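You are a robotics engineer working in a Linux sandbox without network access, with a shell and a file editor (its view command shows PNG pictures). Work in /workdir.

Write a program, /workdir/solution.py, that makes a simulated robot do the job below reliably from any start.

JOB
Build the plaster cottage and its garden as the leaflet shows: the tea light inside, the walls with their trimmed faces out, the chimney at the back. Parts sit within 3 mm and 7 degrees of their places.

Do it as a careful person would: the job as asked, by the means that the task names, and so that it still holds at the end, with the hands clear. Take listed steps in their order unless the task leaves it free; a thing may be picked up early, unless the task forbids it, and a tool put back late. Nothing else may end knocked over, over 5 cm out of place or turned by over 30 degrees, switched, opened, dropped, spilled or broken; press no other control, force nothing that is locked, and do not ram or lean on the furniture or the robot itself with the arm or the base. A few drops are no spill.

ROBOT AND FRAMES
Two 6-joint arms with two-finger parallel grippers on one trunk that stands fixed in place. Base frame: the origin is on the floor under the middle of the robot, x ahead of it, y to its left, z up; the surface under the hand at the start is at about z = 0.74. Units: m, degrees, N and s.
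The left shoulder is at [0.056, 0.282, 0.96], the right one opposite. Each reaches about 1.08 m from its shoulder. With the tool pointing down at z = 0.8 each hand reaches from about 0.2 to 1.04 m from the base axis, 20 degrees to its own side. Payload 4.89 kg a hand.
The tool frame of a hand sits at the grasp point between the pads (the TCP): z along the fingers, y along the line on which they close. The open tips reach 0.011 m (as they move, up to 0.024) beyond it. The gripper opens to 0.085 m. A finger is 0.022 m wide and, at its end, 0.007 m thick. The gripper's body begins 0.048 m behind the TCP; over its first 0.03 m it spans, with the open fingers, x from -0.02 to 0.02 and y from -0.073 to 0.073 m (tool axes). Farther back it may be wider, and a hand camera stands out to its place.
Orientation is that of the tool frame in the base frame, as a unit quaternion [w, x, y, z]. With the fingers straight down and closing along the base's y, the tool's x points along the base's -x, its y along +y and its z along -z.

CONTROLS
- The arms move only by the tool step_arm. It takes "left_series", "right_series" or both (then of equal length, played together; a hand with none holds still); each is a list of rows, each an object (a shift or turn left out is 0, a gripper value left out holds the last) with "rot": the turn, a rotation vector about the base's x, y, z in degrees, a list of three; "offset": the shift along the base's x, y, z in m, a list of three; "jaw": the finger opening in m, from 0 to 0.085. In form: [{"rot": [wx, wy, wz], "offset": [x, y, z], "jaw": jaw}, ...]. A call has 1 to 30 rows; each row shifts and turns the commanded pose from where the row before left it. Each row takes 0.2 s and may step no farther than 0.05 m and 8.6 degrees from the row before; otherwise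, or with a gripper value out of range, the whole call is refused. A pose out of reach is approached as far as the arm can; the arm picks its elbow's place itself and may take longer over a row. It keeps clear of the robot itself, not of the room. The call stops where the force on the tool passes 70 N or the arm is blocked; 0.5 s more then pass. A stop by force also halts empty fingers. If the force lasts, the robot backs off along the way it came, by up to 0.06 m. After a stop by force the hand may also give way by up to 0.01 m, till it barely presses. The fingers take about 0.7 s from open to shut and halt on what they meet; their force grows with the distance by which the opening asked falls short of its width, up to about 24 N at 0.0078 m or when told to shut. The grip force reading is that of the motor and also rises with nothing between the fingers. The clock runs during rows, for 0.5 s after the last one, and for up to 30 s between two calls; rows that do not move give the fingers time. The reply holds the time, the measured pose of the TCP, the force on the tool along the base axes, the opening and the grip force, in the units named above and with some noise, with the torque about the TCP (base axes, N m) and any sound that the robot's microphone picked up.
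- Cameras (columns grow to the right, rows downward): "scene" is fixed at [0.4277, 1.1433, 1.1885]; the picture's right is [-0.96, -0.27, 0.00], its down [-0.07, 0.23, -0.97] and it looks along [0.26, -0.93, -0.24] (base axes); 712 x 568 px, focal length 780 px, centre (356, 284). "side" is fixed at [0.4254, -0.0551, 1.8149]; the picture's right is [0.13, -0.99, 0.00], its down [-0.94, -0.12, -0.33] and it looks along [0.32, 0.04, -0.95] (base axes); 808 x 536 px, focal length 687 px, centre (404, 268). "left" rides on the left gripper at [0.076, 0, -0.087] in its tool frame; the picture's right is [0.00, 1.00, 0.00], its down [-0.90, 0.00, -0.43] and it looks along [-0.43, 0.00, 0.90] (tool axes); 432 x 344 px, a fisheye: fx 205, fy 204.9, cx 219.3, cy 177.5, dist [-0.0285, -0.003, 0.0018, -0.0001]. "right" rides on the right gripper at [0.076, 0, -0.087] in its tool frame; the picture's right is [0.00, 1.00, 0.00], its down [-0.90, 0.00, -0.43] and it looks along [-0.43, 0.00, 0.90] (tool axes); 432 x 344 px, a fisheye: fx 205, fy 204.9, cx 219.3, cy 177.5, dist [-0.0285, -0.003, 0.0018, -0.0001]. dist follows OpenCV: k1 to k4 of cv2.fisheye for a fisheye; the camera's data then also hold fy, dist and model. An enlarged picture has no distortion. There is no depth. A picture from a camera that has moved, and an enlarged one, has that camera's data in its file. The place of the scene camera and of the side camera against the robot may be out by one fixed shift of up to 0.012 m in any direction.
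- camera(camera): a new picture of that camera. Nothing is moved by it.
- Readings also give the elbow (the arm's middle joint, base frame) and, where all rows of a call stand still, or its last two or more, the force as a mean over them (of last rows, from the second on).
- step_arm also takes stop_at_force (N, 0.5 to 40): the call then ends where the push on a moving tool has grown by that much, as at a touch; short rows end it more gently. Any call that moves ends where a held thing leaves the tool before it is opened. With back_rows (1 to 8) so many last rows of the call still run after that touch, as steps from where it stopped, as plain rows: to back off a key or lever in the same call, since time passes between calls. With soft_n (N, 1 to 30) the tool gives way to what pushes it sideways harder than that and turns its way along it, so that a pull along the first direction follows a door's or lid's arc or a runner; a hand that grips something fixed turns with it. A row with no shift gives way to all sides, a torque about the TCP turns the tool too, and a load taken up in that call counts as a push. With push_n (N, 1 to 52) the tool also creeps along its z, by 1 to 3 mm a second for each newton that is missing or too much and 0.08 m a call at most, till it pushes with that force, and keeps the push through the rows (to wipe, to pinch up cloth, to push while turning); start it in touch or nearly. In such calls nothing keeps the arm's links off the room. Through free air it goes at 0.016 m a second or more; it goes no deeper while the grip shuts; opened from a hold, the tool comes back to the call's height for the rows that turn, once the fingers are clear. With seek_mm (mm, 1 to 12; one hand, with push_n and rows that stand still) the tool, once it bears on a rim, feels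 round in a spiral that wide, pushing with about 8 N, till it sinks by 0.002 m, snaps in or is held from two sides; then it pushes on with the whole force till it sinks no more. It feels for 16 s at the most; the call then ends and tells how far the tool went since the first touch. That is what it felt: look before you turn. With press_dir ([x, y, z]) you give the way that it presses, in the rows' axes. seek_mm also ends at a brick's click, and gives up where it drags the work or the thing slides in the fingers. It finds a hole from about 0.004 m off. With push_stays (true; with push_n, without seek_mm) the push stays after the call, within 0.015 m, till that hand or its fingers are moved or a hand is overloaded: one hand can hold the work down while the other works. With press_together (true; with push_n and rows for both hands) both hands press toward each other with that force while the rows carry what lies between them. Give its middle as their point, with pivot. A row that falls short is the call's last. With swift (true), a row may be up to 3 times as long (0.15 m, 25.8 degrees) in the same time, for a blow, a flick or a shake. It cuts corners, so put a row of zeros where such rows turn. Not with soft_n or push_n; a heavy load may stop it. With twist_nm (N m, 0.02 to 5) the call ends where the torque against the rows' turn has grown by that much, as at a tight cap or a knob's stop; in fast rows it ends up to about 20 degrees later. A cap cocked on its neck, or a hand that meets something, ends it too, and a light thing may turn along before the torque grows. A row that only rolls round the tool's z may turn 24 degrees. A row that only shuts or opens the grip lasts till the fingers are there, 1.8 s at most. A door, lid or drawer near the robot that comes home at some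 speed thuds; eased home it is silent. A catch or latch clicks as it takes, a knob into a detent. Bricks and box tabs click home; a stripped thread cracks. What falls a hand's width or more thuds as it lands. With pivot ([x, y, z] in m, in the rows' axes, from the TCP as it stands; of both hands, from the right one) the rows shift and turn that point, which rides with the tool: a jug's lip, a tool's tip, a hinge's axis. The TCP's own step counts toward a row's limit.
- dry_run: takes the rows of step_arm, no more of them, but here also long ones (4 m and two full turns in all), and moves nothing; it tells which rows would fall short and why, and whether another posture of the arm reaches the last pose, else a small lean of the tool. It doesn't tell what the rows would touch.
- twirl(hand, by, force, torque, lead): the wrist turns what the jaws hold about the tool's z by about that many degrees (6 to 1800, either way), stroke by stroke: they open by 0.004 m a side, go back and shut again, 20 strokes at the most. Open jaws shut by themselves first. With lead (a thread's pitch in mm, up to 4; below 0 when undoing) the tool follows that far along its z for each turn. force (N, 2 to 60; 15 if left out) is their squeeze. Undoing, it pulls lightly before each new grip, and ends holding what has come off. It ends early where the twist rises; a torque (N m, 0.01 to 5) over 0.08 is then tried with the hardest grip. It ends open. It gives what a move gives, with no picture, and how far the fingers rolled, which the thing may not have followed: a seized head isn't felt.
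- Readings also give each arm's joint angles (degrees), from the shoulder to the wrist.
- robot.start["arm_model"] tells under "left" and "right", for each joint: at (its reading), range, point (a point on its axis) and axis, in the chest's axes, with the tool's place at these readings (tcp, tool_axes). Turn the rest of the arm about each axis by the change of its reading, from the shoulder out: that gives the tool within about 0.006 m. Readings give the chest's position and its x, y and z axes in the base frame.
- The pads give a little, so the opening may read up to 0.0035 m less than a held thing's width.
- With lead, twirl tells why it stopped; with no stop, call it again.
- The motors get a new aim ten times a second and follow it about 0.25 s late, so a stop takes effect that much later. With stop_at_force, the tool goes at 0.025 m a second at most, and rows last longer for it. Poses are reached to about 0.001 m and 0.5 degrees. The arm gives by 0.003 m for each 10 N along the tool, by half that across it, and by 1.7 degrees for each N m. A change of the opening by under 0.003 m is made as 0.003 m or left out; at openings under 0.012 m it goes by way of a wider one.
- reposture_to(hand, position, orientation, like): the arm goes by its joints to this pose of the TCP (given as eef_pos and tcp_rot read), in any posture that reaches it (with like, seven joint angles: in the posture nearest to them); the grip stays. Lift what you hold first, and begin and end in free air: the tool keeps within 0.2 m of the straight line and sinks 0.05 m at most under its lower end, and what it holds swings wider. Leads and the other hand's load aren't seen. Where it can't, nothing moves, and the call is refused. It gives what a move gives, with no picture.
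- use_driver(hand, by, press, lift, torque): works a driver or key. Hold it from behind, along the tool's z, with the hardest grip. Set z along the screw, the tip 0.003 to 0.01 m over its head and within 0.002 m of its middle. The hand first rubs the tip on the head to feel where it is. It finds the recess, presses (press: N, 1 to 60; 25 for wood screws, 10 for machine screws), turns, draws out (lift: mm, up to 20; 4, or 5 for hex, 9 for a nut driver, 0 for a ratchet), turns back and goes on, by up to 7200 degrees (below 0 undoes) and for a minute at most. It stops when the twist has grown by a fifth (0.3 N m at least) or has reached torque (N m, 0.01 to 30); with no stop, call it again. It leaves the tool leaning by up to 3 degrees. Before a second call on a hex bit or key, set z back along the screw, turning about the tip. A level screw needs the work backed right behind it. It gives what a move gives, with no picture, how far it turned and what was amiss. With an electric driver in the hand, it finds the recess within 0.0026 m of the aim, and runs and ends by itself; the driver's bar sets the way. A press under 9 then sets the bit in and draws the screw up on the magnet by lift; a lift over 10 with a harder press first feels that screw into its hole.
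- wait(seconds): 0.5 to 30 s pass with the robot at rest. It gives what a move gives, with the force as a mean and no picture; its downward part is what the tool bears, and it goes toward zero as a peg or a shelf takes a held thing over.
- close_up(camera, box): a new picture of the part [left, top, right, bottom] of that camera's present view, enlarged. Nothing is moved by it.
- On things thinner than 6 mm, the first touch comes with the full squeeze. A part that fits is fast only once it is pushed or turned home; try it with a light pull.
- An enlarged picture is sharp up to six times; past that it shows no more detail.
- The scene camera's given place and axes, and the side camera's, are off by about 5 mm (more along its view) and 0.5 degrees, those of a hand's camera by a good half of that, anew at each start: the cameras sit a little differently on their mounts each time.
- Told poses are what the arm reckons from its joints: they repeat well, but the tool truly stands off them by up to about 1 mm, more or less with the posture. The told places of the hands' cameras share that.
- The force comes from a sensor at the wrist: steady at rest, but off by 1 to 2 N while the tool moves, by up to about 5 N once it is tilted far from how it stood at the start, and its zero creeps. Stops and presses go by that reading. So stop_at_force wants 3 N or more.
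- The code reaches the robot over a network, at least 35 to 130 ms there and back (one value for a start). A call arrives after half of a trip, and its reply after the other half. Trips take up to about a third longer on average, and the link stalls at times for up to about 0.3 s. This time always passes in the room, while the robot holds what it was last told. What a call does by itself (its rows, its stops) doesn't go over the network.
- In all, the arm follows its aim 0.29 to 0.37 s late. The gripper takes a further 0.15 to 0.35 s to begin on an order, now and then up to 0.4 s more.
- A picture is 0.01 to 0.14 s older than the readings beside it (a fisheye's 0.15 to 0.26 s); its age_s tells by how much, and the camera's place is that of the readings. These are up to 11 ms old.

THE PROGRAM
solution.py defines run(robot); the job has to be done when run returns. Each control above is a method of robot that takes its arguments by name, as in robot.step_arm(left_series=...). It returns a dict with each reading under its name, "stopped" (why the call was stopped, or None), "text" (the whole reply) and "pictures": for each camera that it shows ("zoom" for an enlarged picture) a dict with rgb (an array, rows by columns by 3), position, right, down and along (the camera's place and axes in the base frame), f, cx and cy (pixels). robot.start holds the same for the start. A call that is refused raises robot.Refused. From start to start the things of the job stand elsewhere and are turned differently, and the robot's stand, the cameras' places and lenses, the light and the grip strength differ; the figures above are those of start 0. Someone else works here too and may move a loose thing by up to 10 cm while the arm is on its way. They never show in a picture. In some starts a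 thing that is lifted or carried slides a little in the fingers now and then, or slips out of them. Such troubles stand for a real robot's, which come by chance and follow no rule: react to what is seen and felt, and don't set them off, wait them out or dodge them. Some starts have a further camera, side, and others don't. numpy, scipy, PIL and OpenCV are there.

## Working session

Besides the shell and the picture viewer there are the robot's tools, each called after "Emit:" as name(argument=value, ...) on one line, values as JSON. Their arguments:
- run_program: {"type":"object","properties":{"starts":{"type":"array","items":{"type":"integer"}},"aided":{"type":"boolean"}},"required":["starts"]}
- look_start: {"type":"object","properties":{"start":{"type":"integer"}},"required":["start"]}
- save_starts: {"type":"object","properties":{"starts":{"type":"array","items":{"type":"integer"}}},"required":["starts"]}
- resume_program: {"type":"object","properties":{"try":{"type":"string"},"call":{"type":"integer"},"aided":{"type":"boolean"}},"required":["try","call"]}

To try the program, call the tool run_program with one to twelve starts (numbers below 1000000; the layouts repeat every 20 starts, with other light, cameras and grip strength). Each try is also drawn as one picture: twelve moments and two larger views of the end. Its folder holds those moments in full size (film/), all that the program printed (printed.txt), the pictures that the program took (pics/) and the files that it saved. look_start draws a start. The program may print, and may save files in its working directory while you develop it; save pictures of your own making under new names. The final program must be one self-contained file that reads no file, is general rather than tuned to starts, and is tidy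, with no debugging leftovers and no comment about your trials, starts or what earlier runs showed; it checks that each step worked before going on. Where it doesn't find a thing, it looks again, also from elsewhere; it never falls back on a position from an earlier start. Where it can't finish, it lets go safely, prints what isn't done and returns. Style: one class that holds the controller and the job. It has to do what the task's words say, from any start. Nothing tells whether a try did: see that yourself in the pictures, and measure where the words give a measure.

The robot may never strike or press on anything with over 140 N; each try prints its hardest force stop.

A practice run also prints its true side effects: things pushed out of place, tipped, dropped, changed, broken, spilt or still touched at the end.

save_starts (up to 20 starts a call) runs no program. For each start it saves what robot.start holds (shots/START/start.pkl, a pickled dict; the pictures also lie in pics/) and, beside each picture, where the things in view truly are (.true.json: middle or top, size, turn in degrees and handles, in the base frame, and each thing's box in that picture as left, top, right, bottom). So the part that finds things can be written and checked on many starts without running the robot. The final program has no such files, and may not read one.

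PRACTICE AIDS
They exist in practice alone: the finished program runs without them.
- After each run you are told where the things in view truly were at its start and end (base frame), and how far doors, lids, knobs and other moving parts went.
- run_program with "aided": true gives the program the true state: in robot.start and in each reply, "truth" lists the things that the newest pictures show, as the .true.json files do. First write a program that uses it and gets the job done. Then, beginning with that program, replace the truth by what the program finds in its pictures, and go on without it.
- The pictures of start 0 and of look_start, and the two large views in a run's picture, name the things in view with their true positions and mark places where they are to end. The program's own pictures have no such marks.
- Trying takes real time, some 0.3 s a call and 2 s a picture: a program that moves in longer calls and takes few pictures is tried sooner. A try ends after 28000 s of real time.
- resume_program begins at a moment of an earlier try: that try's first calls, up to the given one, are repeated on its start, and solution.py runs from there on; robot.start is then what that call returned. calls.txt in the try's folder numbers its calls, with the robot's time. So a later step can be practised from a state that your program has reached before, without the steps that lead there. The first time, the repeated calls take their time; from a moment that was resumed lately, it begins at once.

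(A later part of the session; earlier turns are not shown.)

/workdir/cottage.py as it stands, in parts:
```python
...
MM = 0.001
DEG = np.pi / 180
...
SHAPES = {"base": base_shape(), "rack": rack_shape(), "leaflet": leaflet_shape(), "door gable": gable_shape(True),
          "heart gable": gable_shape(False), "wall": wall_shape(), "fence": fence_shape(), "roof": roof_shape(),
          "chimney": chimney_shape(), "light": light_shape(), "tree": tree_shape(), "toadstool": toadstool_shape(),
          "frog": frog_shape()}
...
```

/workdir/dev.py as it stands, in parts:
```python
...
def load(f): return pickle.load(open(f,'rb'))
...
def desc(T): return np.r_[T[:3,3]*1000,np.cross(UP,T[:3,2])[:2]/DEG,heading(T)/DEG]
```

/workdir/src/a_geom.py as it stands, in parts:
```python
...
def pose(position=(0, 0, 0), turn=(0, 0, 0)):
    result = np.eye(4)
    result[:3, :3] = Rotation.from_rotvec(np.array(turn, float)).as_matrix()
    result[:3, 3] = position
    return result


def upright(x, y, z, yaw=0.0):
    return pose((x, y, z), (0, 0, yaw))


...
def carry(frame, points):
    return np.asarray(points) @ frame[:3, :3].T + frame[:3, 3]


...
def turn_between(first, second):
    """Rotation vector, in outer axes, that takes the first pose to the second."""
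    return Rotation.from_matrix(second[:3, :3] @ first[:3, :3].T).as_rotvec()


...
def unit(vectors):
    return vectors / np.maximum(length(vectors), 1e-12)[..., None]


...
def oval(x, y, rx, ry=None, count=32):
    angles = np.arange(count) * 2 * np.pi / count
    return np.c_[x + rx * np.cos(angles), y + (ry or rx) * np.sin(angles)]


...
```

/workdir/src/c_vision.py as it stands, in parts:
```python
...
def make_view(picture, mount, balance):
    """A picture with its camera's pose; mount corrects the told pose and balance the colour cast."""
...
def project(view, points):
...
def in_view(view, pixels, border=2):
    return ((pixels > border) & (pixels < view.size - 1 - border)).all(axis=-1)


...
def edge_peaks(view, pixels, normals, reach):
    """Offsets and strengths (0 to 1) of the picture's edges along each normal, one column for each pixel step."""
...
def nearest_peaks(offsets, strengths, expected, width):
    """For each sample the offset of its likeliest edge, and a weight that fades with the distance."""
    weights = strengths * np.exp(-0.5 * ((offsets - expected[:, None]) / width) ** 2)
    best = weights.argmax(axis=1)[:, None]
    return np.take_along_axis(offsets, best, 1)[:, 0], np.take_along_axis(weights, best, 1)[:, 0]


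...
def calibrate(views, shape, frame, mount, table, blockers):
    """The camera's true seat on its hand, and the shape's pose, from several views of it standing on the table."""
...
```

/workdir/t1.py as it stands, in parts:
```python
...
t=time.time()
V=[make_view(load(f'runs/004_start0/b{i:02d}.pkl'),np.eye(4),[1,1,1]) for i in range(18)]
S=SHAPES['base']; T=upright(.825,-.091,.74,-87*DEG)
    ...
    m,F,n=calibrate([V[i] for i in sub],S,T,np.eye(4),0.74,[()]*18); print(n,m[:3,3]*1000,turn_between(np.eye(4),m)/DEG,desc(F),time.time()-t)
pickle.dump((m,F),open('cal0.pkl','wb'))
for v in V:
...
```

View /workdir/m.png

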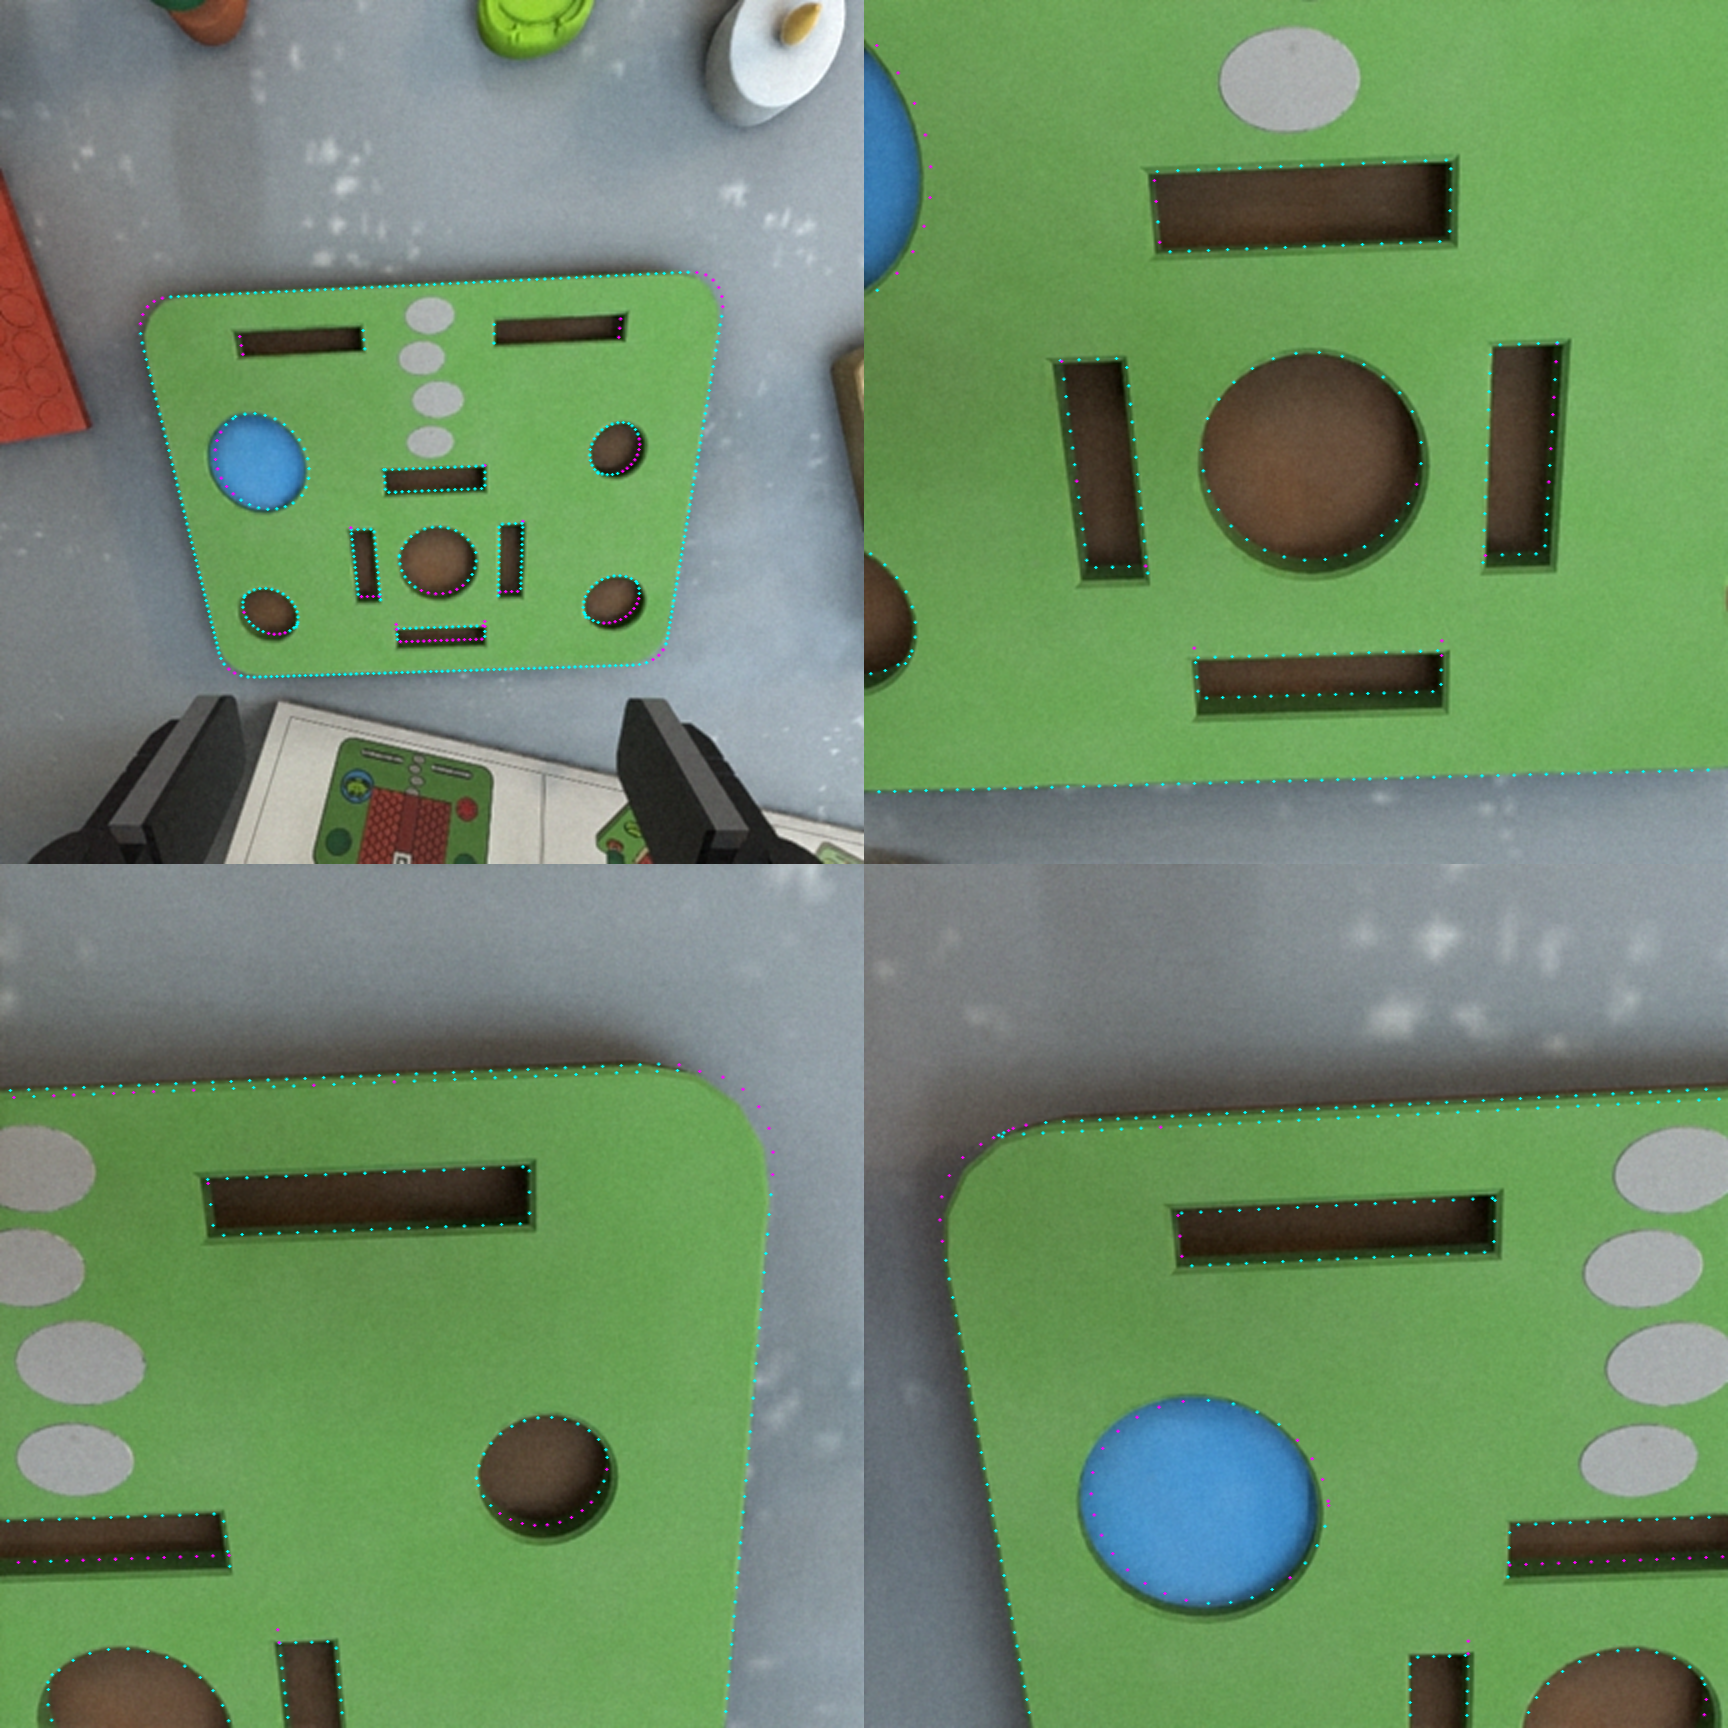

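```bash
cd /workdir; cat > t2.py <<'E'
from dev import *
from scipy.optimize import least_squares
V=[make_view(load(f'runs/004_start0/b{i:02d}.pkl'),np.eye(4),[1,1,1]) for i in range(18)]
T=upright(.825,-.091,.74,-87*DEG)
m,F,n=calibrate(V,SHAPES['base'],T,np.eye(4),0.74,[()]*18); print(n,m[:3,3]*1000,turn_between(np.eye(4),m)/DEG,desc(F))
feats={'g0':['r',0,68,23.8,6.8],'g1':['r',0,-12,23.8,6.8],'w0':['r',-35,28,6.8,19.8],'w1':['r',35,28,6.8,19.8],'f0':['r',-52,-70,26.8,5.8],'f1':['r',52,-70,26.8,5.8],
'li':['o',0,28,19.8,19.8],'t0':['o',-86,52,15.8,15.8],'t1':['o',86,52,15.8,15.8],'td':['o',-80,-22,12.8,12.8],'po':['o',78,-22,22.5,22.5],
's0':['o',1.5,-29,10,6.5],'s1':['o',-2.5,-46,10.5,7],'s2':['o',3,-62,9,6],'s3':['o',-.5,-77,9.5,6],'pl':['p',0,0,115,88]}
def pts(k,a):
    if k=='o': o=oval(*a,count=48)
    else:
        x,y,hx,hy=a; c=20 if k=='p' else 1.5; t=np.linspace(-1,1,14 if k=='r' else 40)
        return np.r_[np.c_[x+t*(hx-c),0*t+y-hy],np.c_[x+t*(hx-c),0*t+y+hy],np.c_[0*t+x-hx,y+t*(hy-c)],np.c_[0*t+x+hx,y+t*(hy-c)]],np.repeat([[1,0],[1,0],[0,1],[0,1]],len(t),0)
    return o,unit(np.roll(o,-1,0)-np.roll(o,1,0))
names=list(feats); A=np.array([feats[k][1:] for k in names],float)
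def allp(A):
    r=[pts(feats[k][0],a) for k,a in zip(names,A)]; P=np.vstack([x[0] for x in r]); D=np.vstack([x[1] for x in r])
    return np.c_[P,0*P[:,0]+16]*MM,np.c_[D,0*D[:,0]]
for it in range(3):
    P,D=allp(A); obs=[]
    for v in V:
        v.camera=v.told@m; px=project(v,carry(F,P)); n=unit(project(v,carry(F,P+D*MM))-px)[:,::-1]*[1,-1]
        t,w=nearest_peaks(*edge_peaks(v,px,n,5),np.zeros(len(P)),2.0 if it==0 else 1.3); w*=in_view(v,px,8)
        obs.append((px+n*t[:,None],n,np.sqrt(w)))
    def un(x): return m@pose(x[:3]*MM,x[3:6]*DEG),pose([0,0,x[8]*MM])@F@upright(x[6]*MM,x[7]*MM,0,x[9]*DEG),A+x[10:].reshape(-1,4)
    def res(x):
        mm,FF,AA=un(x); P,_=allp(AA); W=carry(FF,P); r=[]
        for v,(g,n,w) in zip(V,obs): v.camera=v.told@mm; r.append(((project(v,W)-g)*n).sum(1)*w)
        return np.r_[np.concatenate(r),100*AA[-1,:2],100*(AA[4,1]-AA[5,1]),100*(AA[7,1]-AA[8,1])]
    s=least_squares(res,np.zeros(10+A.size),loss='soft_l1',f_scale=.5); m,F,A=un(s.x)
    print(m[:3,3]*1000,turn_between(np.eye(4),m)/DEG,desc(F),np.sqrt(np.mean(s.fun**2)))
for k,a in zip(names,A): print(k,a)
pickle.dump((m,F),open('cal0.pkl','wb'))
E
python3 t2.py
```

```text
18 [ 1.04 -3.29 -1.35] [-0.47 -0.26 -0.54] [823.79 -90.83 740.63  -0.03   0.24 -87.38]
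[ 0.93 -2.97 -0.63] [-0.4  -0.25 -0.49] [823.84 -90.82 740.75  -0.03   0.24 -87.42] 0.31359095348555693
[ 1.1  -2.71 -0.59] [-0.35 -0.29 -0.48] [823.88 -90.81 740.71  -0.03   0.24 -87.44] 0.27135391461984676
[ 1.22 -2.45 -0.51] [-0.29 -0.31 -0.49] [823.88 -90.81 740.68  -0.03   0.24 -87.43] 0.2524524054394352
g0 [-0.11 67.84 22.74  5.65]
g1 [ -0.01 -12.07  22.74   5.71]
w0 [-35.06  27.84   5.78  18.62]
w1 [34.94 27.87  5.71 18.65]
f0 [-52.11 -69.99  25.81   4.65]
f1 [ 51.86 -69.99  25.6    4.7 ]
li [-0.09 27.81 18.79 18.72]
t0 [-86.13  51.86  14.88  14.66]
t1 [85.84 51.86 14.54 14.69]
td [-80.04 -22.04  11.85  11.59]
po [ 77.53 -22.13  21.3   21.52]
s0 [  1.13 -29.04   9.96   6.64]
s1 [ -2.91 -46.11  10.56   7.11]
s2 [  3.08 -62.15   9.24   6.14]
s3 [ -0.89 -77.2    9.47   6.37]
pl [  0.    -0.   114.62  87.7 ]
```

```bash
cd /workdir && ls && cat src/a_geom.py
```

```text
cal0.pkl
cottage.py
dev.py
dump.py
explib.py
m.png
m1.png
m_scene0.png
m_scene1.png
m_side0.png
m_side1.png
mont.py
pics
rect.py
runs
shots
solution.py
src
start0
t1.py
t2.py
truths.py
"""Builds the plaster cottage and its garden with two arms and their hand cameras.

Every thing is a small solid model. Colours say roughly where it stands and its edges say exactly
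where. For each part a planner picks a hand and a grip that reach both ends of the move clear of
everything else, by way of a resting place where no single grip does.
"""
from itertools import product
from types import SimpleNamespace as Record

import cv2
import numpy as np
from scipy.spatial import ConvexHull
from scipy.spatial.transform import Rotation

MM = 0.001
DEG = np.pi / 180
UP = np.array([0.0, 0.0, 1.0])
HANDS = ("right", "left")


# ---------------------------------------------------------------- poses (4 x 4 matrices)

def pose(position=(0, 0, 0), turn=(0, 0, 0)):
    result = np.eye(4)
    result[:3, :3] = Rotation.from_rotvec(np.array(turn, float)).as_matrix()
    result[:3, 3] = position
    return result


def upright(x, y, z, yaw=0.0):
    return pose((x, y, z), (0, 0, yaw))


def invert(frame):
    return np.linalg.inv(frame)


def carry(frame, points):
    return np.asarray(points) @ frame[:3, :3].T + frame[:3, 3]


def shifted(frame, offset):
    return pose(offset) @ frame


def turn_between(first, second):
    """Rotation vector, in outer axes, that takes the first pose to the second."""
    return Rotation.from_matrix(second[:3, :3] @ first[:3, :3].T).as_rotvec()


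def heading(frame):
    return np.arctan2(frame[1, 0], frame[0, 0])


def wrap(angle, period=2 * np.pi):
    return (angle + period / 2) % period - period / 2


def length(vectors):
    return np.linalg.norm(vectors, axis=-1)


def unit(vectors):
    return vectors / np.maximum(length(vectors), 1e-12)[..., None]


def pointing_down(yaw=0.0, lean=0.0):
    """Tool axes with the camera toward the robot at yaw 0; lean swings the fingers away from the camera."""
    return pose(turn=(0, 0, yaw)) @ pose(turn=(0, np.pi - lean, 0))


# ---------------------------------------------------------------- solid models (drawn in mm, kept in m)

def box(xs, ys, zs):
    return np.array(list(product(xs, ys, zs)), float)


def slab(outline, ys):
    return np.array([(x, y, z) for x, z in outline for y in ys], float)


def post(outline, zs):
    return np.array([(x, y, z) for x, y in outline for z in zs], float)


def oval(x, y, rx, ry=None, count=32):
    angles = np.arange(count) * 2 * np.pi / count
    return np.c_[x + rx * np.cos(angles), y + (ry or rx) * np.sin(angles)]


def oblong(x, y, half_x, half_y, corner=0.0):
    signs = [(1, 1), (-1, 1), (-1, -1), (1, -1)]
    steps = np.linspace(0, np.pi / 2, 7) if corner else [0.0]
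    return np.array([(x + sx * (half_x - corner) + corner * np.cos(k * np.pi / 2 + a),
                      y + sy * (half_y - corner) + corner * np.sin(k * np.pi / 2 + a))
                     for k, (sx, sy) in enumerate(signs) for a in steps])


def lathe(profile):
    return np.vstack([post(oval(0, 0, radius), [z]) for radius, z in profile])


def ring_edges(points, normal):
    """Edges (from, to, normal, normal, only as an outline) of a flat painted figure."""
    return [(a, b, normal, normal, False) for a, b in zip(points, np.roll(points, -1, axis=0))]


def hole_edges(outline, rim, floor):
    """Edges that bound the visible floor of a hole whose outline runs anticlockwise."""
    edges = []
    for a, b in zip(outline, np.roll(outline, -1, axis=0)):
        wall = unit(np.array([a[1] - b[1], b[0] - a[0], 0.0]))
        edges.append(((*a, rim), (*b, rim), UP, wall, True))
        edges.append(((*a, floor), (*b, floor), wall, wall, False))
    return edges


def hull_planes(points):
    """Rows (normal, offset) of the faces of a convex piece; negative values are inside."""
    return np.unique(np.round(ConvexHull(points).equations, 6), axis=0)


def outside(planes, points):
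    """Roughly how far points lie outside a convex piece."""
    return (points @ planes[:, :3].T + planes[:, 3]).max(axis=-1)


def hull_edges(points):
    hull = ConvexHull(points)
    edges = []
    for face, (corners, neighbours) in enumerate(zip(hull.simplices, hull.neighbors)):
        for k, other in enumerate(neighbours):
            first, second = hull.equations[face, :3], hull.equations[other, :3]
            if other > face and first @ second < np.cos(DEG):
                a, b = points[np.delete(corners, k)]
                edges.append((a, b, first, second, first @ second > np.cos(40 * DEG)))
    return edges


def sample_edges(edges, spacing):
    """Rows (point, direction, normal, normal, only as an outline) spread along the edges."""
    rows = []
    for a, b, first, second, outline_only in edges:
        a, b = np.array(a, float), np.array(b, float)
        count = max(1, round(length(b - a) / spacing))
        rows += [np.r_[a + (b - a) * (k + 0.5) / count, unit(b - a), first, second, outline_only] for k in range(count)]
    return np.array(rows).reshape(-1, 13)


def sample_faces(points, count):
    """Rows (point, normal) spread over the surface of a convex piece."""
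    hull = ConvexHull(points)
    corners = points[hull.simplices]
    areas = length(np.cross(corners[:, 1] - corners[:, 0], corners[:, 2] - corners[:, 0]))
    faces = np.searchsorted(np.cumsum(areas) / areas.sum(), (np.arange(count) + 0.5) / count)
    shares = np.random.default_rng(0).dirichlet((1, 1, 1), count)
    return np.c_[np.einsum("nk,nkd->nd", shares, corners[faces]), hull.equations[faces, :3]]


def spots(points, normal):
    return np.c_[points, np.tile(normal, (len(points), 1))]


def make_shape(pieces, spacing, colours=(), painted=(), drawn=(), hidden=()):
    """A model of convex pieces.

    colours names the colour of the first pieces, painted adds (colour, spots) and drawn further edges;
    the hidden pieces take up room but lend no edges.
    """
    planes = [hull_planes(piece) for piece in pieces]

    def on_the_surface(rows, index):
        for other, faces in enumerate(planes):
            if other != index:
                rows = rows[outside(faces, rows[:, :3]) > 0.05]
        return rows

    edges = np.vstack([on_the_surface(sample_edges(hull_edges(piece), spacing), k) for k, piece in enumerate(pieces)]
                      + [sample_edges(drawn, spacing)])
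    marks = {}
    for k, colour in enumerate(colours):
        marks.setdefault(colour, []).append(on_the_surface(sample_faces(pieces[k], 160), k))
    for colour, rows in painted:
        marks.setdefault(colour, []).append(rows)
    solid = [piece * MM for piece in (*pieces, *hidden)]
    corners = np.vstack(solid)
    middle = (corners.min(axis=0) + corners.max(axis=0)) / 2
    return Record(points=edges[:, :3] * MM, directions=edges[:, 3:6], first=edges[:, 6:9], second=edges[:, 9:12],
                  outline_only=edges[:, 12] > 0, pieces=solid, planes=[hull_planes(piece) for piece in solid],
                  marks={colour: np.vstack(rows) * [MM, MM, MM, 1, 1, 1] for colour, rows in marks.items()},
                  corners=corners, middle=middle, radius=length(corners - middle).max())
```

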